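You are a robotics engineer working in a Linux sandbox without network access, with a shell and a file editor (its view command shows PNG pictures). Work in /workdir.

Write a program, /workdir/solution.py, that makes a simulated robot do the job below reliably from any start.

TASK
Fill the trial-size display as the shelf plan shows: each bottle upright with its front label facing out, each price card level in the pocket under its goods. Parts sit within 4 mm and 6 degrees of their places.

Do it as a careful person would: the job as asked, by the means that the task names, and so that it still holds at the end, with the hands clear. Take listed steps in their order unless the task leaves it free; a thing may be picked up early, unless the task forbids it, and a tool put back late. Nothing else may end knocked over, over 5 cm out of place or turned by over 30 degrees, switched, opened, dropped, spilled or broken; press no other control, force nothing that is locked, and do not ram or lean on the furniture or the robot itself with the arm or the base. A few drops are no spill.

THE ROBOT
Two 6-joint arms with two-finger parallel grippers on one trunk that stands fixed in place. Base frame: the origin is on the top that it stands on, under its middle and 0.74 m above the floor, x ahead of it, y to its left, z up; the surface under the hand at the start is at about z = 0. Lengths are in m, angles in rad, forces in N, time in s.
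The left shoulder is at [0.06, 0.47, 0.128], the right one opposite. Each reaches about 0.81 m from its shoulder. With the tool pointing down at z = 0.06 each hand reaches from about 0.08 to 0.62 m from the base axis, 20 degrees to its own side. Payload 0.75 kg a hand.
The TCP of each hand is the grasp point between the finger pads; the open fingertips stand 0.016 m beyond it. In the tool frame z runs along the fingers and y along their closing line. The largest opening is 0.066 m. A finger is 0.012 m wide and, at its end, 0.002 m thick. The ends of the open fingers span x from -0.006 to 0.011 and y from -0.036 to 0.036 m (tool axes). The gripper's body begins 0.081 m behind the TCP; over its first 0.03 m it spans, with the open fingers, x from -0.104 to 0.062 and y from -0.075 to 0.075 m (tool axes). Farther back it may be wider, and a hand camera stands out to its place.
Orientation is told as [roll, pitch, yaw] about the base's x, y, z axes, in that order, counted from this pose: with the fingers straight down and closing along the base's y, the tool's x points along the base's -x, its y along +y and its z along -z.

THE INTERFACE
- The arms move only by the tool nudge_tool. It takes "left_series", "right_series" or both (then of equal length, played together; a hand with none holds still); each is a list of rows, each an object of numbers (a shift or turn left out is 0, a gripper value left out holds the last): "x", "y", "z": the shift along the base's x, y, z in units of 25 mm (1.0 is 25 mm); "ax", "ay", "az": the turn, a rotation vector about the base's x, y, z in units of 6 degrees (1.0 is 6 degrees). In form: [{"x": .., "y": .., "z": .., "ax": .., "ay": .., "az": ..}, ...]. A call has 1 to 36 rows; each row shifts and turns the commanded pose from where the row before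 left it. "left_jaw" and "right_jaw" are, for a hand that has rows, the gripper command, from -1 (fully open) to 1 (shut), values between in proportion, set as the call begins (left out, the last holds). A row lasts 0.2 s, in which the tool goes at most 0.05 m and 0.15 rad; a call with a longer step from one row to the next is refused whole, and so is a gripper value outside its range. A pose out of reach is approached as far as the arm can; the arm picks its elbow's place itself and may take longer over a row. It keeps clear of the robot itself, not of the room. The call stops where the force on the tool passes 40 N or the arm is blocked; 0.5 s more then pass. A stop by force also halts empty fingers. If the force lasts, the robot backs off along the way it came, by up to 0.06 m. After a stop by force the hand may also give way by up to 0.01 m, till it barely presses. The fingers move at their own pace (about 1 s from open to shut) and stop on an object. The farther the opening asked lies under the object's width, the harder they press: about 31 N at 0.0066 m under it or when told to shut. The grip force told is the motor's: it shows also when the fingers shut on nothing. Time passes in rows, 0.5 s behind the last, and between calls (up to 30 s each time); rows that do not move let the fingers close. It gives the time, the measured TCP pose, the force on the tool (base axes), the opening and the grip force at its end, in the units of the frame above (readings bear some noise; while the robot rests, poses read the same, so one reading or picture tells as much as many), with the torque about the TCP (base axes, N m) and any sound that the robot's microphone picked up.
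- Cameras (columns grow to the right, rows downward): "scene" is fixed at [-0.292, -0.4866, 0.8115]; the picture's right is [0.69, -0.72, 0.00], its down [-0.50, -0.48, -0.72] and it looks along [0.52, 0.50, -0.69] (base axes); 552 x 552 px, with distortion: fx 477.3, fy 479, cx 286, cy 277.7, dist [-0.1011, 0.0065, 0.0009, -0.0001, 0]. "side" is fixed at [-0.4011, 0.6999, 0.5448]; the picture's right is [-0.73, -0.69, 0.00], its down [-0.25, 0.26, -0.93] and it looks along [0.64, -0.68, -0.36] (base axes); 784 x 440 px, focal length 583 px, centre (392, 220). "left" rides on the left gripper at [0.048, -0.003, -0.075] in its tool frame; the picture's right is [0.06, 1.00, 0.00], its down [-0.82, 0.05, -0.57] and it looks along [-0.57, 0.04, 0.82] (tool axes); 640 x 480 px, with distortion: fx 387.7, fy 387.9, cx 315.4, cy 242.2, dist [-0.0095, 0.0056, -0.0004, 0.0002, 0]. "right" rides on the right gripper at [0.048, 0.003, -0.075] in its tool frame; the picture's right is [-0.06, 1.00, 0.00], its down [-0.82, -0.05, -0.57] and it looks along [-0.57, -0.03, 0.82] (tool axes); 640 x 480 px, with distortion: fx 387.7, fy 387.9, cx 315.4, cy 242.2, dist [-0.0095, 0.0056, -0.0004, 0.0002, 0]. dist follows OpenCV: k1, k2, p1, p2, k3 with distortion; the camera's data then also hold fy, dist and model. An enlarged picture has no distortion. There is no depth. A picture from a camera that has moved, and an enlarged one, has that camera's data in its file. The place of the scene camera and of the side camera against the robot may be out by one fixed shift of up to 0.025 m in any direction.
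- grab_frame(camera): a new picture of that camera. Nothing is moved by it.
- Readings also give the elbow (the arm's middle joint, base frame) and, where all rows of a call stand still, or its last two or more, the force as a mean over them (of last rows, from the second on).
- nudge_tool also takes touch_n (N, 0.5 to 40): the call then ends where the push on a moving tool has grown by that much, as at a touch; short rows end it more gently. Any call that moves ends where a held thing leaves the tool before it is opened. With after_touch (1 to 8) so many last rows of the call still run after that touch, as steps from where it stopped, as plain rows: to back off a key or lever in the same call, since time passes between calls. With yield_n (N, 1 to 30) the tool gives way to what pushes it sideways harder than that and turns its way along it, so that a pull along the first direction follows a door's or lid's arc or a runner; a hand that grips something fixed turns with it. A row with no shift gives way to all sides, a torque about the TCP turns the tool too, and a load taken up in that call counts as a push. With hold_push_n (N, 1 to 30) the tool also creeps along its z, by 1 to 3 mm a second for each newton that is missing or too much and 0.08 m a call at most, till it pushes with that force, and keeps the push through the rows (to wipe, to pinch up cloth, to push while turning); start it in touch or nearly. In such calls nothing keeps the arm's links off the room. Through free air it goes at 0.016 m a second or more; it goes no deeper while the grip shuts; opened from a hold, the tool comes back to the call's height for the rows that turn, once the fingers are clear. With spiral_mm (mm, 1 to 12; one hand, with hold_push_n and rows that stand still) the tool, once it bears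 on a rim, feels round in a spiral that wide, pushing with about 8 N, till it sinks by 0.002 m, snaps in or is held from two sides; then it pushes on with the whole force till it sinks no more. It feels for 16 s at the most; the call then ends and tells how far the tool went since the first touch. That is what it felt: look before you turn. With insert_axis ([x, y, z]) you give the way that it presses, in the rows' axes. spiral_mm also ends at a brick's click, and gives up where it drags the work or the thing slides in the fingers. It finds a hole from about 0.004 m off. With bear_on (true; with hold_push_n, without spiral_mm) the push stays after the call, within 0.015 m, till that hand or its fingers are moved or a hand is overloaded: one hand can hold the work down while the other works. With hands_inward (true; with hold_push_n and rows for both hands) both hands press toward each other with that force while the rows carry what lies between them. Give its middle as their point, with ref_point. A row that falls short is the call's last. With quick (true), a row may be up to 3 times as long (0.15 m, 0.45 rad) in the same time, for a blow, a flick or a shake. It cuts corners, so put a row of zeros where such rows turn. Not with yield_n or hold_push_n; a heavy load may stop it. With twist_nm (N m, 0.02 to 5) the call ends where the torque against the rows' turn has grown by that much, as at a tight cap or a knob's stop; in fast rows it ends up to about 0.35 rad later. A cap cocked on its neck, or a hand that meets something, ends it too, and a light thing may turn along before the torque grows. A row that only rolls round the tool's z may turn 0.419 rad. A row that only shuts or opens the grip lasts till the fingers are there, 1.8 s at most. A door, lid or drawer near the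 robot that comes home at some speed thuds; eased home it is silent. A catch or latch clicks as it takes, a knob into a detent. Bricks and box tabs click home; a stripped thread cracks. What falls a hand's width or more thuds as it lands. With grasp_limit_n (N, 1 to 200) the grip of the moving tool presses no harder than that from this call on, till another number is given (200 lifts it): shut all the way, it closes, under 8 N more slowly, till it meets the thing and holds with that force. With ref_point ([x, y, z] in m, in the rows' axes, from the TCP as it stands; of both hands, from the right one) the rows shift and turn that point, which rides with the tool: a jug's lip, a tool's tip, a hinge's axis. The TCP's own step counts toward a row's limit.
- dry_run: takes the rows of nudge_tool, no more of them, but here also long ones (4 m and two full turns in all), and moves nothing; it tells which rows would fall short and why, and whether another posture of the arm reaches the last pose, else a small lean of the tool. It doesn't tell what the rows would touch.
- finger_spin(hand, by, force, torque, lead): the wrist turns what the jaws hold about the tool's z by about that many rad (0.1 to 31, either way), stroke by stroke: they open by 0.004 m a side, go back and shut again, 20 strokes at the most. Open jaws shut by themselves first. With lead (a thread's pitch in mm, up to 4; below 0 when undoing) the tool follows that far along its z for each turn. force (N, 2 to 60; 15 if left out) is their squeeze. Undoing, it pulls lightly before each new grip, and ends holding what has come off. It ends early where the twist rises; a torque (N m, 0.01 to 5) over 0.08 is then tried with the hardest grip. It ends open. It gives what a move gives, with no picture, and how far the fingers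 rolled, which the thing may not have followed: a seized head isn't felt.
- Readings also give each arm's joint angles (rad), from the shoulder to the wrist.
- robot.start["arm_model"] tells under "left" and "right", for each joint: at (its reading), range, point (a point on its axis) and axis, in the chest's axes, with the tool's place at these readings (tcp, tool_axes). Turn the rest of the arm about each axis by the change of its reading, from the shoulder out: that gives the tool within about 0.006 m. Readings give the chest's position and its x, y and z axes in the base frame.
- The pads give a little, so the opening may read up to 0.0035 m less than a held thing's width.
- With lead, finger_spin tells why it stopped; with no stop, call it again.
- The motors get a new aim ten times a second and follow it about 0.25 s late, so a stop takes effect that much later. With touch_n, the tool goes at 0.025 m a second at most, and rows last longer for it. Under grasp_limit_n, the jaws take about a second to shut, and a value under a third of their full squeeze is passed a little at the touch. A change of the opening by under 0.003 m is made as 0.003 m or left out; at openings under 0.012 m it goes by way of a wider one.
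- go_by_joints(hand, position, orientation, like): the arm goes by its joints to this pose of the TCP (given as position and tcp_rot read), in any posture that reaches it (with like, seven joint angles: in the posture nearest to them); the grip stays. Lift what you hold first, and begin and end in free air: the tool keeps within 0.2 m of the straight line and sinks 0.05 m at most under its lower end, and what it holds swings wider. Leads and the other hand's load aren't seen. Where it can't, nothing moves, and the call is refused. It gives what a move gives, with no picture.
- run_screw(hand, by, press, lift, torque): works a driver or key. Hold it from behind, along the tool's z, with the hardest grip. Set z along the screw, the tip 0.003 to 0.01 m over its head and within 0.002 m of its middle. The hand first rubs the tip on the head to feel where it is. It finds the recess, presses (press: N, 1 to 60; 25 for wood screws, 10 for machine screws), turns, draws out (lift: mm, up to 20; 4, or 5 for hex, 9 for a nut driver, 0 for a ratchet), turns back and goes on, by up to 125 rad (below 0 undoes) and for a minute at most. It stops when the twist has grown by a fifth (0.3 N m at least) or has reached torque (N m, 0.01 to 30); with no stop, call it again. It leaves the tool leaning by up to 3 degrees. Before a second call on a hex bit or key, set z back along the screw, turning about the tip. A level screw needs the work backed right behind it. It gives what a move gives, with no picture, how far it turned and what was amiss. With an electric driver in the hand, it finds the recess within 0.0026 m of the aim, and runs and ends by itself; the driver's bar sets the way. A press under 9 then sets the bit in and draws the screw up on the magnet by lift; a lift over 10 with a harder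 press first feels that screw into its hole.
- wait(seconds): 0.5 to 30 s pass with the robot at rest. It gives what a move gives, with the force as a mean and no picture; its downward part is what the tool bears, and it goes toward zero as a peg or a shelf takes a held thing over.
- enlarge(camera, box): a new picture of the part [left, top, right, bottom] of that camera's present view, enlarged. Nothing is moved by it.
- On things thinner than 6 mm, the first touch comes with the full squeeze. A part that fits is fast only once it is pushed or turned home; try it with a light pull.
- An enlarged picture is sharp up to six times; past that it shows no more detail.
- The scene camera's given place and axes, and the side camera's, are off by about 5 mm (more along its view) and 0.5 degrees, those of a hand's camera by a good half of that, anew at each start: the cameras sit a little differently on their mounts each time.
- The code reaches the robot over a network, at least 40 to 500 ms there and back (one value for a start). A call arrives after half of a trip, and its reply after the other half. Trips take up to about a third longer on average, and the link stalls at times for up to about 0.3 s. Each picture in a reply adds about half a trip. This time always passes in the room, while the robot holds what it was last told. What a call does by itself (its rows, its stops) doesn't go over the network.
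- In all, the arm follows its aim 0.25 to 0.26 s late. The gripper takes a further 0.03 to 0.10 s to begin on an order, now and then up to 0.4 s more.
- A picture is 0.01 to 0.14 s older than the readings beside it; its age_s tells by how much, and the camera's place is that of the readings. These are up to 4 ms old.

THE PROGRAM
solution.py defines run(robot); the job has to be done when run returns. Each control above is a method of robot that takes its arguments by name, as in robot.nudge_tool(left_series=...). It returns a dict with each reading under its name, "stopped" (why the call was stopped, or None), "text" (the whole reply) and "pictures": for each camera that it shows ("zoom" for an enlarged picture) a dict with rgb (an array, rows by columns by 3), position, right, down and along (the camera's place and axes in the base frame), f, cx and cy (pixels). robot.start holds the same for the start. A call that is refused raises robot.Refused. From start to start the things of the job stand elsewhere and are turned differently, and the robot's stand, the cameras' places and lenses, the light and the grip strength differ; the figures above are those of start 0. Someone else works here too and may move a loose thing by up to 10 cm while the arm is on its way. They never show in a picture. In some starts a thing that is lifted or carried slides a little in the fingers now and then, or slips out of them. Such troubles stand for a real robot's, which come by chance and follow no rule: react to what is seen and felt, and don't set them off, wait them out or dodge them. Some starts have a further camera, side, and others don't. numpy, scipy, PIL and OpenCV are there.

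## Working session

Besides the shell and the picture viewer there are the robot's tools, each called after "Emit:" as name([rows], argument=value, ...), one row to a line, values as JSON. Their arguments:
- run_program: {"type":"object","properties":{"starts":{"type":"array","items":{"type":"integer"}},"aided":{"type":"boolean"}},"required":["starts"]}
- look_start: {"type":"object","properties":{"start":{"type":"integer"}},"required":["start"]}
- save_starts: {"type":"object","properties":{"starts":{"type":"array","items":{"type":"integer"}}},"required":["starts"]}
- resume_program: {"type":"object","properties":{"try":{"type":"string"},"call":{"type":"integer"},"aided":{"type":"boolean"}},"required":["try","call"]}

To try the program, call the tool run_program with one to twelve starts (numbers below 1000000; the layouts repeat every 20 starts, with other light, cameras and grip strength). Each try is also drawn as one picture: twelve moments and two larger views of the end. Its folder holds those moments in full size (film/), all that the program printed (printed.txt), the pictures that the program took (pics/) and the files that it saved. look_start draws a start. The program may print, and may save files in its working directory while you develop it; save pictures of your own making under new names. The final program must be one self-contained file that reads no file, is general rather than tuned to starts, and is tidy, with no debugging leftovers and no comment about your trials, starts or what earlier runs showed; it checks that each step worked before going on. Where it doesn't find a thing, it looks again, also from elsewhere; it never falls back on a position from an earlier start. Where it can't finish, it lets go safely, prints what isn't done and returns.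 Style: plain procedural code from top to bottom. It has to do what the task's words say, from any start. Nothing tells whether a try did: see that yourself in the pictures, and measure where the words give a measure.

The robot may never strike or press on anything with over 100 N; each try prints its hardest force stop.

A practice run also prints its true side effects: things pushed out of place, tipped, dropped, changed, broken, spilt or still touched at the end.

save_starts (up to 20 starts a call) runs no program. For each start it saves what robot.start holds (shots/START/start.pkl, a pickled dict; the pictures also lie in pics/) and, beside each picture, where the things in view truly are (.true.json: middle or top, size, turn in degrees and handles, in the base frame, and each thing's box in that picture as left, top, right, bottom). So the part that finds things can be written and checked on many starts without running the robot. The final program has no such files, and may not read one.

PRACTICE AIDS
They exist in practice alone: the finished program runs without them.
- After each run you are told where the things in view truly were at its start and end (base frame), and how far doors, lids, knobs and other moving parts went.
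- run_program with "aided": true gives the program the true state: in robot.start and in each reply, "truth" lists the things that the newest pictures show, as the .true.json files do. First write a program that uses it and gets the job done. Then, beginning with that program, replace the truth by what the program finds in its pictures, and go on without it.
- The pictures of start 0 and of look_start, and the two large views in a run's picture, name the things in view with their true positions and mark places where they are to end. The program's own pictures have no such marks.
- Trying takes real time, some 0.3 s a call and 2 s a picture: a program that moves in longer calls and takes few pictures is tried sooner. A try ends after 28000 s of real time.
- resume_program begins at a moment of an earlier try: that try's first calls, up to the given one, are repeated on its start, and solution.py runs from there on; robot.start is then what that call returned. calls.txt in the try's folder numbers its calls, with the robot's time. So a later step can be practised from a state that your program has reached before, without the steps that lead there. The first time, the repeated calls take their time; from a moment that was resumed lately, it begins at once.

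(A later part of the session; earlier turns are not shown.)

```bash
cd /workdir; wc -l src/*; cat mk.sh; cat src/a_head.py src/b_models.py
```

```text
   94 src/a_head.py
  217 src/b_models.py
   93 src/c_arms.py
  304 src/d_vision.py
  219 src/e_motion.py
  136 src/f_looking.py
  272 src/g_parts.py
  276 src/h_job.py
 1611 total
#!/bin/sh
cd /workdir; cat src/?_*.py "$@" > solution.py; python3 -m py_compile solution.py && rm -rf __pycache__
"""Fill the trial-size display as its shelf plan shows.

The program looks the top over with the hand cameras and fits models of the display, the plan, the
bottles and the cards to what it sees. The display also serves as the target on which the arms and
the cameras are calibrated. Bottles are carried by their caps and cards by their faces; each part
is measured in the hand before it is set down, and again after it was let go.
"""
from itertools import compress, permutations
from types import SimpleNamespace as Record

import cv2
import numpy as np
from scipy.sparse import csr_matrix
from scipy.sparse.csgraph import dijkstra
from scipy.spatial import cKDTree
from scipy.spatial.transform import Rotation

MM = 1e-3
DEG = np.pi / 180
UP = np.array([0, 0, 1.0])
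FINGERS_DOWN = np.diag([-1., 1, -1])
PADS = np.array([4, 0, 7]) * MM
rng = np.random.default_rng(0)


class Trouble(Exception):
    """A step did not go as planned."""


# ---------------------------------------------------------------- poses (4 x 4 matrices, or stacks of them)

def turn(vector):
    return Rotation.from_rotvec(vector).as_matrix()


def about(axis, angle):
    return turn(np.multiply.outer(angle, np.eye(3)[axis]))


def pointing(azimuth, pitch):
    """The tool's axes when the fingers lean by pitch from straight down toward azimuth."""
    return about(2, azimuth) @ about(1, -pitch) @ FINGERS_DOWN


def pose(position=(0, 0, 0), axes=np.eye(3)):
    T = np.zeros(np.broadcast_shapes(np.shape(position)[:-1], np.shape(axes)[:-2]) + (4, 4))
    T[..., :3, :3], T[..., :3, 3], T[..., 3, 3] = axes, position, 1
    return T


def inverse(T):
    return np.linalg.inv(T)


def apply(T, points):
    return points @ np.swapaxes(T[..., :3, :3], -1, -2) + T[..., None, :3, 3]


def nudged(T, step):
    """T after a shift and a turn about its own origin, both in base axes."""
    return pose(T[..., :3, 3] + step[..., :3], turn(step[..., 3:]) @ T[..., :3, :3])


def raised(T, height):
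    return pose(np.multiply.outer(height, UP)) @ T


def offset(T, start):
    """The step that nudges start to T."""
    spin = Rotation.from_matrix(T[..., :3, :3] @ np.swapaxes(start[..., :3, :3], -1, -2))
    return np.concatenate([T[..., :3, 3] - start[..., :3, 3], spin.as_rotvec()], -1)


def length(v):
    return np.linalg.norm(v, axis=-1)


def unit(v):
    return v / (length(v)[..., None] + 1e-12)


def grid(*axes):
    return np.stack(np.meshgrid(*axes, indexing='ij'), -1).reshape(-1, len(axes)).astype(float)


def heading(T):
    return np.arctan2(-T[..., 0, 1], T[..., 1, 1])


def spread(shift, height, tilt, yaw):
    """Covariance of a pose from its likely errors in mm and degrees."""
    return np.diag(np.square([shift * MM, shift * MM, height * MM, tilt * DEG, tilt * DEG, yaw * DEG]))


# ---------------------------------------------------------------- the things, in mm
# A thing's origin is the middle of its foot; its front faces -x and its z points up.

# How much an edge brightens each kind of channel, as weights on the roots of red, green and blue.
CHANNELS = {'light': (.5, .5, 0), 'dark': (-.35, -.35, -.3), 'pink': (.5, -1, .5), 'amber': (.7, .3, -1),
            'teal': (-1, .6, .4), 'green': (0, 1, 0), 'any': (0, 0, 0)}
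COLOURS = ['pink', 'amber', 'teal', 'dark', 'pale', 'yellow', 'slate', 'green', 'wood', 'red']

# sections: height, half depth, half width, side shift and squareness, from the foot to the top
# labels: half angle, foot and top of the front label and of the back label
# band: foot and top of the dark band that only the front label has
# crisp: the share of its edges that a picture usually shows
BOTTLES = {
    'floor cleaner': Record(
        colour='pink', cap='green', crisp=.53, collar=125.6, band=(24.3, 37.5),
        sections=[(0, 12.4, 24.4, 0, 3.2), (3.8, 16.6, 27.6, 0, 3.2), (12, 16.9, 27.9, 0, 3.2), (45.4, 16.6, 27.1, 0, 3.3),
                  (95.1, 16.9, 28.2, 0, 3.3), (107.1, 16.3, 28.1, 0, 3), (114.8, 14.6, 22.9, 0, 2.6), (123.1, 11, 11.4, 0, 2.1),
                  (125.6, 10, 10, 0, 2), (125.6, 11.8, 11.8, 0, 2), (144.7, 11.8, 11.8, 0, 2), (145.7, 11, 11, 0, 2)],
        labels=[(54.2, 24.3, 90.3), (50.3, 24, 90.1)]),
    'toilet cleaner': Record(
        colour='teal', cap='pale', crisp=.47, collar=128.5, band=(11, 26),
        sections=[(0, 13.6, 28.2, 0, 3), (4.9, 17.4, 30.8, 0, 3.4), (83.6, 17.6, 31.3, 0, 3.5), (95.2, 16.8, 31.6, .2, 3),
                  (107, 14.1, 25.6, 6.8, 2.8), (119.2, 12.3, 18.7, 11.9, 2.5), (125, 11.5, 15, 11.5, 2.3), (128.5, 10, 10, 7.8, 2),
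                  (128.5, 11.1, 11.1, 7.8, 2), (138.4, 11.1, 11.1, 7.8, 2), (138.4, 9, 8.2, 5.9, 2), (144, 5.5, 6.7, 3.1, 2),
                  (150, 2.5, 2, -1.9, 2)],
        labels=[(57, 26, 84.4), (53, 11, 84.7)]),
    'bathroom cleaner': Record(
        colour='amber', cap='pale', crisp=.57, collar=126.6, band=(27.6, 40.5),
        sections=[(0, 14.1, 21.3, 0, 3.3), (3.8, 16.9, 24.2, 0, 3.3), (16.5, 17.1, 24.5, 0, 3.4), (26.3, 16.6, 22.7, 0, 3.7),
                  (95.3, 16.8, 22.4, 0, 3.6), (106.5, 17.2, 24.2, 0, 3.5), (115, 17.2, 24.2, 0, 3.3), (121.7, 13.8, 17.6, 0, 2.6),
                  (126.6, 10, 10, 0, 2), (126.6, 12, 12, 0, 2), (144.9, 12, 12, 0, 2), (145.9, 11, 11, 0, 2)],
        labels=[(52.1, 27.6, 92.6), (47.4, 27.2, 92.7)]),
    'disinfectant': Record(
        colour='dark', cap='pale', crisp=.75, collar=117.2, band=(34.4, 43.1),
        sections=[(0, 20.4, 20.4, 0, 2), (5.2, 22.7, 22.7, 0, 2), (88.7, 22.7, 22.7, 0, 2), (96.6, 21.4, 21.4, 0, 2),
                  (104.7, 16.7, 16.7, 0, 2), (112.7, 10.3, 10.3, 0, 2), (117.2, 9.5, 9.5, 0, 2), (117.2, 11.3, 11.3, 0, 2),
                  (130.8, 11.3, 11.3, 0, 2), (131.8, 10.5, 10.5, 0, 2)],
        labels=[(58.8, 43.1, 77.9), (50.4, 34.4, 77.8)]),
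}


def edge_points(points, along, toward, channel, facing=(0, 0, 0), outer=0):
    """Rows of: point, direction, side on which the channel is higher, channel, face normal, outline flag."""
    parts = [points, along, toward, CHANNELS[channel], facing, [outer]]
    return np.hstack([np.broadcast_to(part, (len(points), np.shape(part)[-1])) for part in parts])


def line(start, end, toward, channel='light', facing=(0, 0, 0), outer=0, step=5):
    start, end = np.array(start, float), np.array(end, float)
    count = max(2, round(length(end - start) / step))
    points = start + np.outer((np.arange(count) + .5) / count, end - start)
    return edge_points(points * MM, unit(end - start), toward, channel, facing, outer)


def spots(points, normal, colour):
    """Rows of: point, surface normal and the number of the colour there."""
    return np.column_stack([points * MM, np.broadcast_to(normal, points.shape), np.full(len(points), COLOURS.index(colour))])


def balls_at(points, radius):
    return np.column_stack([points, np.broadcast_to(radius, len(points))]) * MM


def grasps_at(point, azimuths):
    """Tool poses that put the middle of the pads on this point, with the fingers closing level."""
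    azimuth, pitch = grid(azimuths, np.arange(-60, 61, 7.5)).T * DEG
    return pose(np.array(point) * MM, pointing(azimuth, pitch)) @ pose(-PADS)


def section_at(sections, z):
    return [np.interp(z, sections[:, 0], column) for column in sections.T[1:]]


def skin(z, depth, width, shift, squareness, angle):
    radius = (abs(np.cos(angle) / depth) ** squareness + abs(np.sin(angle) / width) ** squareness) ** (-1 / squareness)
    return np.stack(np.broadcast_arrays(-radius * np.cos(angle), shift + radius * np.sin(angle), z), -1)


def bottle_model(spec):
    sections = np.array(spec.sections, float)
    closed = np.vstack([sections[0] * [1, .01, .01, 1, 1], sections, sections[-1] * [1, .01, .01, 1, 1]])
    rings = np.vstack([np.linspace(a, b, int(length((b - a)[:3]) / 5) + 1, endpoint=False)
                       for a, b in zip(closed, closed[1:])] + [closed[-1]])
    angles = np.arange(48) * 2 * np.pi / 48
    mesh = skin(*rings.T[:, :, None], angles)
    middles = (mesh[1:] + mesh[:-1]) / 2
    normals = np.cross(np.diff(mesh, axis=0), np.roll(middles, -1, 1) - np.roll(middles, 1, 1))
    areas, normals = length(normals).ravel(), unit(normals)

    def surface(z, angle):
        return skin(z, *section_at(sections, z), angle)

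    edges = []
    on_label = np.zeros(middles.shape[:2], bool)
    for middle, (half, foot, top) in zip((0, np.pi), spec.labels):
        half *= DEG
        on_label |= (np.cos(angles - middle) > np.cos(half)) & (middles[..., 2] > foot) & (middles[..., 2] < top)
        across, upward = np.linspace(-.85, .85, 12) * half + middle, np.arange(foot + 3, top - 2, 3.)
        for z, angle, rise, swing in ((foot, across, -1, 0), (top, across, 1, 0),
                                      (upward, middle - half, 0, -1), (upward, middle + half, 0, 1)):
            z, angle = np.broadcast_arrays(z, angle)
            points = surface(z, angle)
            round_, up = unit(surface(z, angle + .01) - points), unit(surface(z + .1, angle) - points)
            edges.append(edge_points(points * MM, round_ if rise else up, rise * up + swing * round_, spec.colour,
                                     np.cross(up, round_)))
    if spec.labels[0][1] < spec.band[1]:
        points = surface(spec.band[1], np.linspace(-45, 45, 12) * DEG)
        edges.append(edge_points(points * MM, unit(np.gradient(points, axis=0)), UP, 'light', (-1, 0, 0)))
    foot, top = spec.band
    bands = [surface(*grid(heights, np.linspace(-43, 43, 9) * DEG + side).T) * MM
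             for side in (0, np.pi) for heights in (np.linspace(foot + 2, top - 2, 4), np.linspace(top + 3, top + 22, 4))]
    on_cap = middles[..., 2] > spec.collar
    chosen = np.searchsorted(np.cumsum(areas) / areas.sum(), np.arange(110) * .618034 % 1)
    depth, width, height = sections[:, 1].max(), sections[:, 2].max(), sections[-1, 0]
    radius, _, side, _ = section_at(sections, spec.collar + 3)
    return Record(
        sections=sections * [MM, MM, MM, MM, 1], mesh=mesh * MM, middles=middles * MM, normals=normals,
        collar=spec.collar * MM, colour=spec.colour, crisp=spec.crisp, bands=np.reshape(bands, (2, 2, -1, 3)), edges=np.vstack(edges),
        spots=np.vstack([spots(middles.reshape(-1, 3)[[k]], normals.reshape(-1, 3)[k],
                               spec.cap if on_cap.flat[k] else 'pale' if on_label.flat[k] else spec.colour) for k in chosen]),
        boxes=np.array([[(-depth, -width, 0), (depth, width, spec.collar - 5)],
                        [(-radius, side - radius, spec.collar - 5), (radius, side + radius, height)]]) * MM,
        balls=balls_at(surface(*grid(np.linspace(2, spec.collar - 12, 5), np.arange(8) * np.pi / 4).T), 3),
        grasps=grasps_at((0, side, spec.collar + 10.5), np.arange(0, 360, 15)), thickness=2 * radius * MM,
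        opening=46 * MM, lift=28 * MM, poise=6 * MM, dip=-2.5 * MM, middle=np.array([[0, 0, height / 2]]) * MM)


def frame_lines(y, z, inside, channel):
    """The four sides of a rectangle that is printed on a card; inside is 1 if the channel is higher there."""
    corners = [(-.5, y[0], z[0]), (-.5, y[1], z[0]), (-.5, y[1], z[1]), (-.5, y[0], z[1])]
    return [line(a, b, inside * np.cross((1, 0, 0), unit(np.subtract(b, a))), channel, (-1, 0, 0), step=2.5)
            for a, b in zip(corners, corners[1:] + corners[:1])]


def card_model(spec):
    front, patch = (-1, 0, 0), grid([0], [18.5, 21, 34, 37], [30.5, 35, 39.5, 44, 49])
    foot, right, _, left = frame_lines((-39, 39), (0, 51), 1, 'any')
    edges = [foot, right, left] + frame_lines((-37.7, 15.5), (29.3, 49.3), 1, 'light')
    edges += [line((x, -39, 51), (x, 39, 51), (-x * 2, 0, 0), 'light', UP, step=3) for x in (-.5, .5)]
    edges.append(line((-.5, -38, 28.1), (-.5, 38, 28.1), -UP, 'light', front, step=2.5))
    for y in ((-36.4, -1.1), (1.1, 36.4)):
        foot, right, _, left = frame_lines(y, (2, 20), -1, 'amber')
        edges += [foot, right, left] + [line((-.5, y[0], z), (-.5, y[1], z), way * UP, 'green', front, step=2.5) for z, way in ((20, -1), (25.9, 1))]
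    return Record(
        edges=np.vstack(edges), boxes=np.array([[(-.5, -39, 0), (.5, 39, 51)]]) * MM, middle=np.array([[0, 0, 25.5]]) * MM,
        patch=spots(patch, front, spec.colour),
        spots=np.vstack([spots(patch, front, spec.colour),
                         spots(grid([0], np.linspace(-33, 11, 6), [31, 39.5, 47]), front, 'pale'),
                         spots(grid([0], [-34, -5, 5, 9, 30, 34], [23]), front, 'red'),
                         spots(grid([0], [-38, 0, 38], [21, 26.5]), front, 'yellow')]),
        balls=balls_at(grid([0], np.linspace(-38, 38, 5), [1, 25, 50]), 2),
        grasps=grasps_at((0, 0, 46), [-90, 90]), crisp=.5, thickness=MM, opening=17 * MM, lift=50 * MM, poise=35 * MM, dip=23 * MM)


def rail_model():
    front, back, half, along = -12.5, 16, 184, np.linspace(-178, 178, 19)
    edges = [line((x, -half, z), (x, half, z), (-np.sign(x), 0, 2.5 - z), 'amber', outer=1, step=9) for x in (front, back) for z in (0, 5)]
    edges += [line((front, y, z), (back, y, z), (0, -np.sign(y), 2.5 - z), 'amber', outer=1, step=1.5) for y in (-half, half) for z in (0, 5)]
    boxes = [[(front, -half, 0), (back, half, 5)], [(-4.5, -181, 0), (-2.5, 181, 24.5)], [(2.5, -181, 0), (4.5, 181, 24.5)]]
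    return Record(boxes=np.array(boxes) * MM, edges=np.vstack(edges), slots=grid([0], [138, 46, -46, -138], [4]) * MM, spots=np.vstack([
        spots(grid([-8, 11], along, [5]), UP, 'wood'), spots(grid([-35, 38], along[::3], [0]), UP, 'pale'),
        spots(grid([-8, -2, 4, 10], [-178, -172, 172, 178], [5]), UP, 'wood'),
        spots(grid([-8, -2, 4, 10], [-200, -192, 192, 200], [0]), UP, 'pale')]))


def display_model():
    half, lip, rails = 181, (-79, 11.3), [(-59.5, 41, 9), (9.4, 71.2, 77.5)]
    boxes = [[(lip[0], -half, 0), (-68, half, lip[1])], [(-68, -half, 0), (9, half, 41)],
             [(9, -half, 0), (79.5, half, 71.2)], [(77.5, -half, 0), (79.5, half, 94.3)]]
    edges = [line((x, -half, z), (x, half, z), toward, outer=1)
             for x, z, toward in ((lip[0], 0, (-1, 0, -1)), (*lip, (-1, 0, 1)), (79.5, 94.3, (1, 0, 1)))]
    for front, floor, back in rails:
        boxes.append([(front, -half, floor), (front + 2.7, half, floor + 6)])
        edges += [line((front + 1.35 - 1.35 * s, -half, floor + 6), (front + 1.35 - 1.35 * s, half, floor + 6), (s, 0, 0))
                  for s in (-1, 1)]
        for y in (-180, -90, 0, 90, 180):
            boxes.append([(front + 2.7, y - 1.35, floor), (back, y + 1.35, floor + 7.8)])
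            edges += [line((front + 5, y + 1.35 * s, floor + 7.8), (back - 2, y + 1.35 * s, floor + 7.8), (0, -s, 0), step=2.5)
                      for s in (-1, 1) if y * s < 180]
    for s in (-1, 1):
        y = s * half
        edges += [line((a, y, 0), (b, y, 0), (0, s, -1), outer=1) for a, b in ((lip[0], -48), (-13, 57))]
        edges += [line((x, y, a), (x, y, b), (-1, s, 0), outer=1) for x, a, b in ((lip[0], 0, lip[1]), (-68, lip[1], 41), (9, 49, 71))]
        edges += [line((8.7, s * 75.3, 51.3), (8.7, s * 75.3, 70.7), (0, -s, 0), step=1.3),
                  line((8.7, -75.3, 61 + 9.7 * s), (8.7, 75.3, 61 + 9.7 * s), (0, 0, -s), step=2.5)]
    across = np.linspace(-165, 165, 10)
    return Record(boxes=np.array(boxes) * MM, edges=np.vstack(edges), spots=np.vstack([
        spots(grid([9], np.linspace(-68, 68, 14), [61]), (-1, 0, 0), 'yellow'),
        spots(grid([9], [-160, -110, 110, 160], [61]), (-1, 0, 0), 'slate'),
        spots(grid([-68], across, [20]), (-1, 0, 1), 'slate'), spots(grid([77], across, [82]), (-1, 0, 1), 'slate'),
        *[spots(grid([-50, -15, 20, 55], [s * half], [25]), (0, s, 0), 'slate') for s in (-1, 1)],
        spots(grid([-105], across, [0]), UP, 'pale'), spots(grid([-60, -30, 0, 30, 60], [-215, 215], [0]), UP, 'pale')]))


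def on_board(across, upward):
    """Points on the leaning face of the shelf plan; across runs to the left."""
    u, w = grid(across, upward).T
    return np.column_stack([w * np.sin(28 * DEG), u, 2 + w * np.cos(28 * DEG)])


def board_model():
    normal, lanes = (-np.cos(28 * DEG), 0, np.sin(28 * DEG)), np.array([148.5, 49.5, -49.5, -148.5])
    steps = [[(z * np.tan(28 * DEG) - 2, -210, z), (193, 210, z + 33.2)] for z in np.arange(8) * 33.2]
    return Record(boxes=np.array(steps) * MM, normal=normal, lanes=lanes, spots=np.vstack([
        spots(on_board(np.add.outer(lanes, [-42, -10, 20, 42]).ravel(), [27, 46]), normal, 'yellow'),
        spots(on_board([-198, -99, 0, 99, 198], [30, 60, 84]), normal, 'slate'),
        spots(on_board([-195, -99, 0, 99, 195], [105, 150, 200, 243]), normal, 'pale'),
        spots(on_board(lanes - 10, [66]), normal, 'pale')]))


def fingers_model():
    """The outline of the fully open fingers in the tool frame, as the hand's own camera sees it."""
    return Record(boxes=np.zeros((0, 2, 3)), edges=np.vstack([
        line((a[0], y, a[1]), (b[0], y, b[1]), toward, step=step) for y in (-33, 33) for a, b, toward, step in (
            ((-.3, 15.9), (8, 15.9), UP, .5), ((-1.5, 14.9), (-8.4, -29), (-1, 0, 0), 1.5), ((9.6, 14.9), (22.1, -24), (1, 0, 0), 1.5))]))
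```

```bash
cd /workdir; cat src/c_arms.py src/d_vision.py
```

```text
# ---------------------------------------------------------------- the arms

SHOULDERS = {'left': np.array([.06, .47, .128]), 'right': np.array([.06, -.47, .128])}
UPPER_ARM, FOREARM, HAND = np.array([.06, 0, .3]), .3, .2
JOINT_RANGES = np.array([(-2.9, 2.9), (-1.7, 1.15), (.4, 2.95), (-2.7, 2.7), (.35, 2.1), (-2.85, 2.85)])
FLANGE = np.array([[0, 0, 1.], [0, 1, 0], [-1, 0, 0]])
OPEN = .066
# A finger and its root, each by two cross-sections in mm: z, extent in x, and extent outward from the pad.
FINGER_PIECES = [[(17, (-2.5, 10.5), (-.7, 3.5)), (-50, (-15, 27.5), (-.7, 21))], [(-49, (-15, 29), (0, 32)), (-72, (-15, 31), (0, 32))]]
ROW_UNITS = np.r_[[25 * MM] * 3, [6 * DEG] * 3]
FRICTION = np.array([1.5, 11, 5, 1.5, 2, 1.5]) * 1e-3
USUAL_SAG = np.array([0, -8, -10, 0, 0, 0]) * 1e-3
LEVERS = np.array([.45, .45, .4, .2, .25, .12])
MARGIN = 22 * MM
# Where the left hand looks the top over from: x, y from the display's middle, z, azimuth and pitch.
# The right hand does the mirror image.
LOOKOUTS = [(.16, .16, .35, -.2, -.15), (.4, .4, .34, -1.75, .1)]
INNERMOST = .16
# What is calibrated for each arm, by its likely size: the joints' offsets, the place of the arm's foot,
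# and the camera's pose on the hand.
LIKELY_ERRORS = np.r_[[.04] * 6, [.015, .015, .002], [.5 * MM] * 3, [.3 * DEG] * 3]


def elbow_and_wrist(name, q):
    upper = about(2, q[..., 0]) @ about(1, q[..., 1])
    fore = upper @ about(1, q[..., 2] - np.pi / 2)
    elbow = SHOULDERS[name] + upper @ UPPER_ARM
    return elbow, elbow + FOREARM * fore[..., 0], fore


def tool_for(name, q):
    _, wrist, fore = elbow_and_wrist(name, q)
    axes = fore @ about(0, q[..., 3]) @ about(1, q[..., 4]) @ about(0, q[..., 5]) @ FLANGE
    return pose(wrist + HAND * axes[..., 2], axes)


def joints_for(name, T):
    x, y, z = np.moveaxis(T[..., :3, 3] - HAND * T[..., :3, 2] - SHOULDERS[name], -1, 0)
    upper, bend, span = length(UPPER_ARM), np.arctan2(UPPER_ARM[0], UPPER_ARM[2]), np.sqrt(x * x + y * y + z * z)
    waist = np.arctan2(y, x)
    shoulder = np.arctan2(np.hypot(x, y), z) - bend - np.arccos(np.clip((upper ** 2 + span ** 2 - FOREARM ** 2) / (2 * upper * span), -1, 1))
    elbow = np.pi + bend - np.arccos(np.clip((upper ** 2 + FOREARM ** 2 - span ** 2) / (2 * upper * FOREARM), -1, 1))
    M = about(1, np.pi / 2 - shoulder - elbow) @ about(2, -waist) @ T[..., :3, :3] @ FLANGE.T
    return np.stack([waist, shoulder, elbow, np.arctan2(M[..., 1, 0], -M[..., 2, 0]),
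                     np.arccos(np.clip(M[..., 0, 0], -1, 1)), np.arctan2(M[..., 0, 1], M[..., 0, 2])], -1)


def true_tool(arm, q, errors=None):
    errors = arm.errors if errors is None else errors
    return arm.fix @ pose(errors[..., 6:9]) @ tool_for(arm.name, q + errors[..., :6])


def true_camera(arm, q, errors=None):
    errors = arm.errors if errors is None else errors
    return true_tool(arm, q, errors) @ nudged(arm.mount, errors[..., 9:])


def readings_for(arm, T):
    """The joint readings at which the tool truly has the pose T."""
    return joints_for(arm.name, inverse(arm.fix @ pose(arm.errors[6:9])) @ T) - arm.errors[:6]


def read_tool(reply, name):
    return pose(reply[name + '_position'], Rotation.from_euler('xyz', reply[name + '_tcp_rot']).as_matrix() @ FINGERS_DOWN)


def make_arm(start, name):
    T, gap = read_tool(start, name), start[name + '_finger_gap']
    q = joints_for(name, T)
    return Record(name=name, side=1 if name == 'left' else -1, q=q, aim=T, gap=gap, sag=np.zeros(6), held=None,
                  mount=inverse(T) @ make_view(start['pictures'][name]).T, errors=np.zeros(len(LIKELY_ERRORS)), fix=pose(), sightings=[])


def take_bearings(arm, view):
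    """Correct the arm's model, until it travels on, so that its camera is where this view was found to be."""
    arm.fix = view.T @ inverse(true_camera(arm, view.q)) @ arm.fix


def calibrate(arm):
    """Fit the arm's errors to all the camera poses that were measured against the display so far."""
    readings, seen, covariances = map(np.array, zip(*arm.sightings))
    arm.fix = pose()
    trials = np.vstack([0 * LIKELY_ERRORS, np.diag(LIKELY_ERRORS) / 100])
    weights = np.linalg.inv(covariances + spread(1, 1, .25, .25))
    for _ in range(4):
        told = true_camera(arm, np.repeat(readings, len(trials), 0), np.tile(arm.errors + trials, (len(seen), 1)))
        misses = offset(np.repeat(seen, len(trials), 0), told).reshape(len(seen), -1, 6)
        J, miss = (misses[:, :1] - misses[:, 1:]) * 100, misses[:, 0]
        pulls = J @ weights / (1 + np.einsum('ki,kij,kj->k', miss, weights, miss) / 40)[:, None, None]
        H = np.einsum('kai,kbi->ab', pulls, J) + np.eye(len(LIKELY_ERRORS))
        arm.errors = arm.errors + LIKELY_ERRORS * np.linalg.solve(H, np.einsum('kai,ki->a', pulls, miss) - arm.errors / LIKELY_ERRORS)


# ---------------------------------------------------------------- pictures

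def project(view, points):
    local = (points - view.T[:3, 3]) @ view.T[:3, :3]
    return local[..., :2] / np.maximum(local[..., 2:], 1e-3) * view.focal + view.centre


def sample(image, pixels):
    pixels = pixels.astype(np.float32)
    return cv2.remap(image, pixels[..., 0], pixels[..., 1], cv2.INTER_LINEAR)


def make_view(picture):
    rgb = np.ascontiguousarray(picture['rgb'])
    focal, centre = np.array([picture['f'], picture.get('fy', picture['f'])]), np.array([picture['cx'], picture['cy']])
    free = np.ones(rgb.shape[:2], np.uint8)
    if picture.get('dist') is not None:
        K = np.array([[focal[0], 0, centre[0]], [0, focal[1], centre[1]], [0, 0, 1]])
        rgb, free = [cv2.undistort(image, K, np.array(picture['dist'], float)) for image in (rgb, free)]
    axes = Rotation.from_matrix(np.array([picture['right'], picture['down'], picture['along']], float).T).as_matrix()
    roots = cv2.GaussianBlur(np.sqrt(rgb.astype(np.float32)), (0, 0), .7)
    return Record(rgb=rgb, focal=focal, centre=centre, T=pose(picture['position'], axes), balls=np.zeros((0, 4)),
                  free=cv2.erode(free, np.ones((7, 7), np.uint8), borderValue=0),
                  slopes=[cv2.Sobel(roots, -1, *order) / 8 for order in ((1, 0), (0, 1))])


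def box_set(things):
    """All boxes of these things: the way into each box's frame, and its two corners."""
    frames = [inverse(thing.T) for thing in things for _ in thing.model.boxes]
    return np.reshape(frames, (-1, 4, 4)), np.reshape([box for thing in things for box in thing.model.boxes], (-1, 2, 3))


def behind_boxes(eye, points, boxes, grow=-.2 * MM):
    frames, corners = boxes
    starts = apply(frames, points)
    rays = apply(frames, eye[None]) - starts + 1e-9
    a, b = (corners[:, :1] - grow - starts) / rays, (corners[:, 1:] + grow - starts) / rays
    enter, leave = np.minimum(a, b).max(-1), np.maximum(a, b).min(-1)
    return ((leave > np.maximum(enter, 0)) & (enter < 1)).any(0)


def in_sight(view, points, boxes):
    eye = view.T[:3, 3]
    pixels = np.clip(project(view, points), 0, np.array(view.free.shape[::-1]) - 1).astype(int)
    seen = (view.free[pixels[:, 1], pixels[:, 0]] > 0) & ((points - eye) @ view.T[:3, 2] > .03)
    rays, balls = points[seen] - eye, view.balls[:, :3] - eye
    depths = unit(rays) @ balls.T
    shaded = (length(balls) ** 2 - depths ** 2 < view.balls[:, 3] ** 2) & (depths > 0) & (depths < length(rays)[:, None])
    seen[seen] = ~shaded.any(1) & ~behind_boxes(eye, points[seen], boxes)
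    return seen


def bottle_outline(model, eye):
    """The edge points of a bottle that show from eye, all in the bottle's own frame."""
    front = ((eye - model.middles) * model.normals).sum(-1)
    edges = [model.edges]
    for axis in (0, 1):
        onward = np.roll(front, -1, axis)
        ring, angle = np.nonzero(front * onward < 0)
        share = (front / (front - onward + 1e-12))[ring, angle, None]
        normals = unit(model.normals[ring, angle] * (1 - share) + np.roll(model.normals, -1, axis)[ring, angle] * share)
        points = model.mesh[ring + 1, angle] if axis == 0 else (
            model.middles[ring, angle] * (1 - share) + np.roll(model.middles, -1, 1)[ring, angle] * share)
        along = unit(np.cross(normals, eye - points))
        real = ring < len(front) - 1 if axis == 0 else abs(normals[:, 2]) < .99
        cap = (points[:, 2] >= model.collar - 1e-5)
        edges += [edge_points(points[part], along[part], -normals[part], channel)
                  for part, channel in ((real & cap, 'any'), (real & ~cap, model.colour))]
    edges = np.vstack(edges)
    edges = edges[np.unique(np.round(edges[:, :3] / (2.5 * MM)) @ [1, 100, 10000], return_index=True)[1]]
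    steps = edges[:, None, :3] + unit(eye - edges[:, :3])[:, None] * np.geomspace(2 * MM, .14, 22)[:, None]
    depth, width, shift, squareness = section_at(model.sections, steps[..., 2])
    level = (abs(steps[..., 0] / depth) ** squareness + abs((steps[..., 1] - shift) / width) ** squareness) ** (1 / squareness)
    return edges[~((level < .97) & (steps[..., 2] > 0) & (steps[..., 2] < model.sections[-1, 0])).any(1)]


def edges_in_sight(thing, view, others):
    """The thing's edge points that this view should show, in the base frame."""
    model, eye = thing.model, apply(inverse(thing.T), view.T[None, :3, 3])[0]
    edges = bottle_outline(model, eye) if hasattr(model, 'mesh') else model.edges
    rays = unit(eye - edges[:, :3])
    keep = (length(edges[:, 12:15]) == 0) | ((edges[:, 12:15] * rays).sum(1) > .12)
    if edges[:, 15].any():
        own = box_set([Record(T=pose(), model=model)])
        beyond = edges[:, :3] + .4 * MM * edges[:, 6:9]
        beyond -= rays * np.clip(beyond[:, 2:] / np.maximum(rays[:, 2:], 1e-3), 0, 1)
        keep &= ~behind_boxes(eye, edges[:, :3], own) & ~((edges[:, 15] > 0) & behind_boxes(eye, beyond, own, 0))
    edges = edges[keep].copy()
    edges[:, :3] = apply(thing.T, edges[:, :3])
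    edges[:, 3:9] = (edges[:, 3:9].reshape(-1, 3) @ thing.T[:3, :3].T).reshape(-1, 6)
    return edges[in_sight(view, edges[:, :3], box_set([other for other in others if other is not thing]))]


def across_edges(view, edges):
    """For each edge point its pixel, and the picture's directions along and across the edge."""
    pixels = project(view, edges[:, :3])
    along = unit(project(view, edges[:, :3] + MM * edges[:, 3:6]) - pixels)
    across = along[:, ::-1] * [1, -1]
    side = ((project(view, edges[:, :3] + MM * edges[:, 6:9]) - pixels) * across).sum(1)
    return pixels, along, across * np.sign(side)[:, None]


def candidates(view, edges, width):
    """Where, across each edge point, the picture has an edge of the right kind, and how clear that is."""
    pixels, along, across = across_edges(view, edges)
    widths = np.maximum(width * view.focal[0] / ((edges[:, :3] - view.T[:3, 3]) @ view.T[:3, 2]), .9)
    reach = int(np.clip(4.4 * np.median(widths), 8, 50))
    steps = np.outer(np.maximum(3.3 * widths, 4), np.linspace(-1, 1, 2 * reach + 1))
    probes = pixels[:, None] + steps[..., None] * across[:, None]
    slope = sum(sample(view.slopes[k], probes + side * along[:, None]) * across[:, k, None, None]
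                for k in (0, 1) for side in (-2, 0, 2)) / 3
    channel = edges[:, None, 9:12]
    slope = np.where(length(channel) > 0, np.maximum((slope * channel).sum(-1), 0), length(slope) * .6)
    before, here, after = slope[:, :-2], slope[:, 1:-1], slope[:, 2:]
    peak = (here > before) & (here >= after) & (sample(view.free, probes[:, 1:-1]) > 0)
    places = steps[:, 1:-1] + (steps[:, 1:2] - steps[:, :1]) * peak * (after - before) / (2 * (2 * here - before - after) + 1e-9)
    clear = peak * here ** 2 / (here ** 2 + .3 ** 2) * (here / (slope.max(1, keepdims=True) + 1e-9)) ** .5
    best = np.argsort(-clear, 1)[:, :6]
    return Record(pixels=pixels, across=across, widths=widths[:, None], places=np.take_along_axis(places, best, 1),
                  clear=np.take_along_axis(clear, best, 1))


def fit(things, views, loose, widths, others):
    """Shift and turn the loose things and views until the things' edges meet those in the pictures.

    loose holds (item, expected pose, covariance); widths tells, round by round, how many mm an edge may be off.
    Each loose item gets its covariance, each thing its support in each view: (points in sight, points met).
    """
    slots = {id(item): slice(6 * k, 6 * k + 6) for k, (item, _, _) in enumerate(loose)}
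    for width in widths:
        pairs = []
        for thing in things:
            thing.support = np.zeros((len(views), 2))
            for k, view in enumerate(views):
                edges = edges_in_sight(thing, view, others)
                if len(edges) > 5:
                    pairs.append((thing, k, apply(inverse(thing.T), edges[:, :3]), candidates(view, edges, width * MM)))
        for _ in range(6):
            H, g = np.zeros((6 * len(loose),) * 2), np.zeros(6 * len(loose))
            for item, expected, covariance in loose:
                H[slots[id(item)], slots[id(item)]] = np.linalg.inv(covariance)
                g[slots[id(item)]] = np.linalg.solve(covariance, -offset(item.T, expected))
            for thing, k, local, found in pairs:
                view, points = views[k], apply(thing.T, local)
                pixels = project(view, points)
                misses = found.places - ((pixels - found.pixels) * found.across).sum(1, keepdims=True)
                likely = found.clear * np.exp(-.5 * (misses / found.widths) ** 2)
                weights = .3 * likely.sum(1) / (likely.sum(1) + .3) / found.widths[:, 0] ** 2
                pull = found.across * view.focal
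                pull = np.column_stack([pull, -(found.across * (pixels - view.centre)).sum(1)]) @ view.T[:3, :3].T
                pull /= ((points - view.T[:3, 3]) @ view.T[:3, 2])[:, None]
                J = np.zeros((len(points), len(g)))
                for item, sign in ((thing, 1), (view, -1)):
                    if id(item) in slots:
                        J[:, slots[id(item)]] = sign * np.hstack([pull, np.cross(points - item.T[:3, 3], pull)])
                H += J.T @ (J * weights[:, None])
                g += J.T @ (weights * (likely * misses).sum(1) / (likely.sum(1) + 1e-9))
                thing.support[k] = len(points), likely.max(1).sum()
            step = 1.3 * np.linalg.solve(H, g)
            for item, _, _ in loose:
                item.T = nudged(item.T, step[slots[id(item)]])
    for item, _, _ in loose:
        item.covariance = np.linalg.inv(H)[slots[id(item)], slots[id(item)]]


def quality(thing):
    """The share of the thing's edge points that the last fit found in the pictures."""
    return thing.support[:, 1].sum() / (thing.support[:, 0].sum() + 10)


def ramp(value, low, high):
    return np.clip((value - low) / (high - low), 0, 1)


def colour_maps(view):
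    """For each of COLOURS, how well every other pixel of the picture suits it (-1 to 1): sharp, and smeared."""
    if not hasattr(view, 'maps'):
        roots = np.sqrt(cv2.pyrDown(view.rgb).astype(np.float32) + 2)
        free = view.free.copy()
        for ball in view.balls[view.balls[:, 2] > .2]:
            depth = (ball[:3] - view.T[:3, 3]) @ view.T[:3, 2]
            if depth > .08:
                cv2.circle(free, project(view, ball[:3]).astype(int), int(ball[3] * view.focal[0] / depth), 0, -1)
        free = free[::2, ::2] > 0
        lowest = roots.min(-1)
        usable = view.free[::2, ::2] > 0
        roots /= np.median(roots[usable & (lowest >= np.percentile(lowest[usable], 65))], 0)
        light = roots.mean(-1)
        chroma = (roots @ np.array([2 / 2.45, -1 / 2.45 + 1j / 1.41, -1 / 2.45 - 1j / 1.41], np.complex64)) / light
        grey = ramp(abs(chroma), .17, .11)
        share = {'dark': grey * ramp(light, .7, .52), 'slate': grey * ramp(light, .82, .7), 'pale': grey * ramp(light, .62, .76)}
        for colour, hue, width, least in (('pink', -30, 14, .07), ('amber', 38, 8, .15), ('teal', -172, 12, .09),
                                          ('yellow', 66, 9, .18), ('green', 95, 25, .05), ('wood', 25, 12, .07), ('red', 8, 14, .15)):
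            share[colour] = np.exp(-.5 * (np.angle(chroma * np.exp(-1j * hue * DEG), deg=True) / width) ** 2) * ramp(abs(chroma), least, 2 * least)
        sharp = np.array([share[c] - .5 if c == 'pale' else 1.3 * share[c] - .3 - .5 * share['pale'] for c in COLOURS], np.float32) * free
        view.maps = [sharp, np.array([cv2.GaussianBlur(layer, (0, 0), view.focal[0] / 110) for layer in sharp])]
    return view.maps


def look_up(layers, which, points, view):
    """The values of half-size layers at points given in the camera's frame."""
    depth = np.maximum(points[..., 2], 1e-3)
    x, y = [np.clip((points[..., k] / depth * view.focal[k] + view.centre[k]) / 2 + .5, 0, layers.shape[2 - k] - 1).astype(int)
            for k in (0, 1)]
    return layers[which, y, x]


def colour_judge(spot_rows, views):
    """A function that tells for poses how well the pictures have these spots' colours at their places."""
    def judge(poses, rough):
        rows = spot_rows[::len(spot_rows) // 40 + 1] if len(poses) > 1000 else spot_rows
        total, count = np.zeros(len(poses)), np.zeros(len(poses))
        for view in views:
            local = (inverse(view.T) @ poses).astype(np.float32)
            points = apply(local, rows[:, :3].astype(np.float32))
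            normals = rows[:, 3:6].astype(np.float32) @ np.swapaxes(local[:, :3, :3], 1, 2)
            values = look_up(colour_maps(view)[rough], rows[:, 6].astype(int), points, view)
            weights = ramp(-np.einsum('psk,psk->ps', points, normals) / (abs(points[..., 2]) + 1e-3), .1, .4) * (values != 0)
            total, count = total + (values * weights).sum(1), count + weights.sum(1)
        return total / (count + .25 * len(rows))
    return judge


def edge_judge(thing, view):
    """A function that tells for poses near the thing's own how well its light and dark edges meet the picture's."""
    wide = Record(**{**vars(view), 'free': np.ones((3000, 3000), np.uint8), 'centre': view.centre + 1200})
    edges = edges_in_sight(thing, wide, [])[::3]
    across = across_edges(view, edges)[2]
    directions = np.round(np.arctan2(across[:, 1], across[:, 0]) / (np.pi / 8)).astype(int) % 16
    points = apply(inverse(thing.T), edges[:, :3]).astype(np.float32)
    gx, gy = [slope[..., :2].mean(-1) for slope in view.slopes]
    layers = []
    for angle in np.arange(16) * np.pi / 8:
        slope = np.maximum(gx * np.cos(angle) + gy * np.sin(angle) - 2 * abs(gy * np.cos(angle) - gx * np.sin(angle)), 0)
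        layers.append(cv2.pyrDown((slope ** 2 / (slope ** 2 + .25 ** 2) * view.free).astype(np.float32)))
    blur = view.focal[0] / 390
    layers = [np.array([cv2.GaussianBlur(layer, (0, 0), width) - cv2.GaussianBlur(layer, (0, 0), 5 * blur) for layer in layers])
              for width in (.7 * blur, 1.8 * blur)]
    return lambda poses, rough: look_up(layers[rough], directions, apply((inverse(view.T) @ poses).astype(np.float32), points), view).sum(1)


def climb(judge, poses, scatter):
    """Improve on these poses by ever smaller random steps; gives the best pose and its score."""
    for scale in (1, .8, .6, .4, .3, .2, .12):
        tries = poses[rng.integers(len(poses), size=260)]
        poses = np.vstack([poses, nudged(tries, rng.normal(size=(len(tries), 6)) * np.sqrt(np.diag(scatter)) * scale)])
        scores = judge(poses, scale > .5)
        poses = poses[np.argsort(-scores)[:8]]
    return poses[0], scores.max()


def search(judge, seeds, count, apart, scatter):
    """Climb from up to count of the best seeds that lie at least so far apart; gives (pose, score), best first."""
    scores = np.concatenate([judge(part, True) for part in np.array_split(seeds, len(seeds) // 4000 + 1)])
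    seeds, found = seeds[np.argsort(-scores)[:1500]], []
    while len(seeds) and len(found) < count:
        middles = apply(seeds, .05 * UP[None])[:, 0]
        near = length(middles - middles[0]) < apart
        found.append(climb(judge, seeds[near][:12], scatter))
        seeds = seeds[~near]
    return sorted(found, key=lambda item: -item[1])


def standing(x, y, yaw, z=(0,)):
    places = grid(x, y, z, yaw)
    return pose(places[:, :3], about(2, places[:, 3]))


def mask_fingers(view, arm):
    on_hand = Record(T=arm.mount, focal=view.focal, centre=view.centre)
    for side in (-1, 1):
        for piece in FINGER_PIECES:
            corners = np.array([(x, side * (arm.gap / 2 / MM + y), z) for z, xs, ys in piece for x in xs for y in ys]) * MM
            pixels = np.clip(project(on_hand, corners), -20000, 20000).astype(np.int32)
            cv2.fillConvexPoly(view.free, cv2.convexHull(pixels), 0)


def find_mount(arm, views):
    """Find how the camera truly sits on the hand, from the open fingers in its pictures."""
    brightest = np.max([view.rgb for view in views], 0)
    right, down, along = arm.mount[:3, :3].T
    view = make_view(dict(rgb=brightest, f=views[0].focal[0], fy=views[0].focal[1], cx=views[0].centre[0], cy=views[0].centre[1],
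                          position=arm.mount[:3, 3], right=right, down=down, along=along))
    fingers = Record(model=fingers_model(), T=pose())
    fit([fingers], [view], [(view, arm.mount, spread(2, 2.5, .3, .3))], [4, 2.5, 1.5, .8, .4, .2], [])
    if quality(fingers) > .4:
        arm.mount = view.T


def search_camera(view, display, others):
    """Find the camera's pose against the display when it is only roughly known; gives the fit's quality."""
    told, steps = view.T, np.arange(-.072, .073, .008)
    seeds = display.T @ standing(steps, steps, np.arange(-8, 9, 2) * DEG, np.arange(-.03, .031, .015))
    best = Record(score=-1)
    for found, _ in search(edge_judge(display, view), seeds, 6, .015, spread(5, 7, 2, 1.5)):
        view.T = guess = display.T @ inverse(found) @ told
        fit([display], [view], [(view, guess, spread(25, 25, 3, 3))], [3, 2, 1.3, .8], others)
        score = display.support[0, 1] / (display.support[0, 0] + 200)
        if score > best.score:
            best = Record(score=score, T=view.T, covariance=view.covariance)
    view.T, view.covariance = best.T, best.covariance
    return best.score
```

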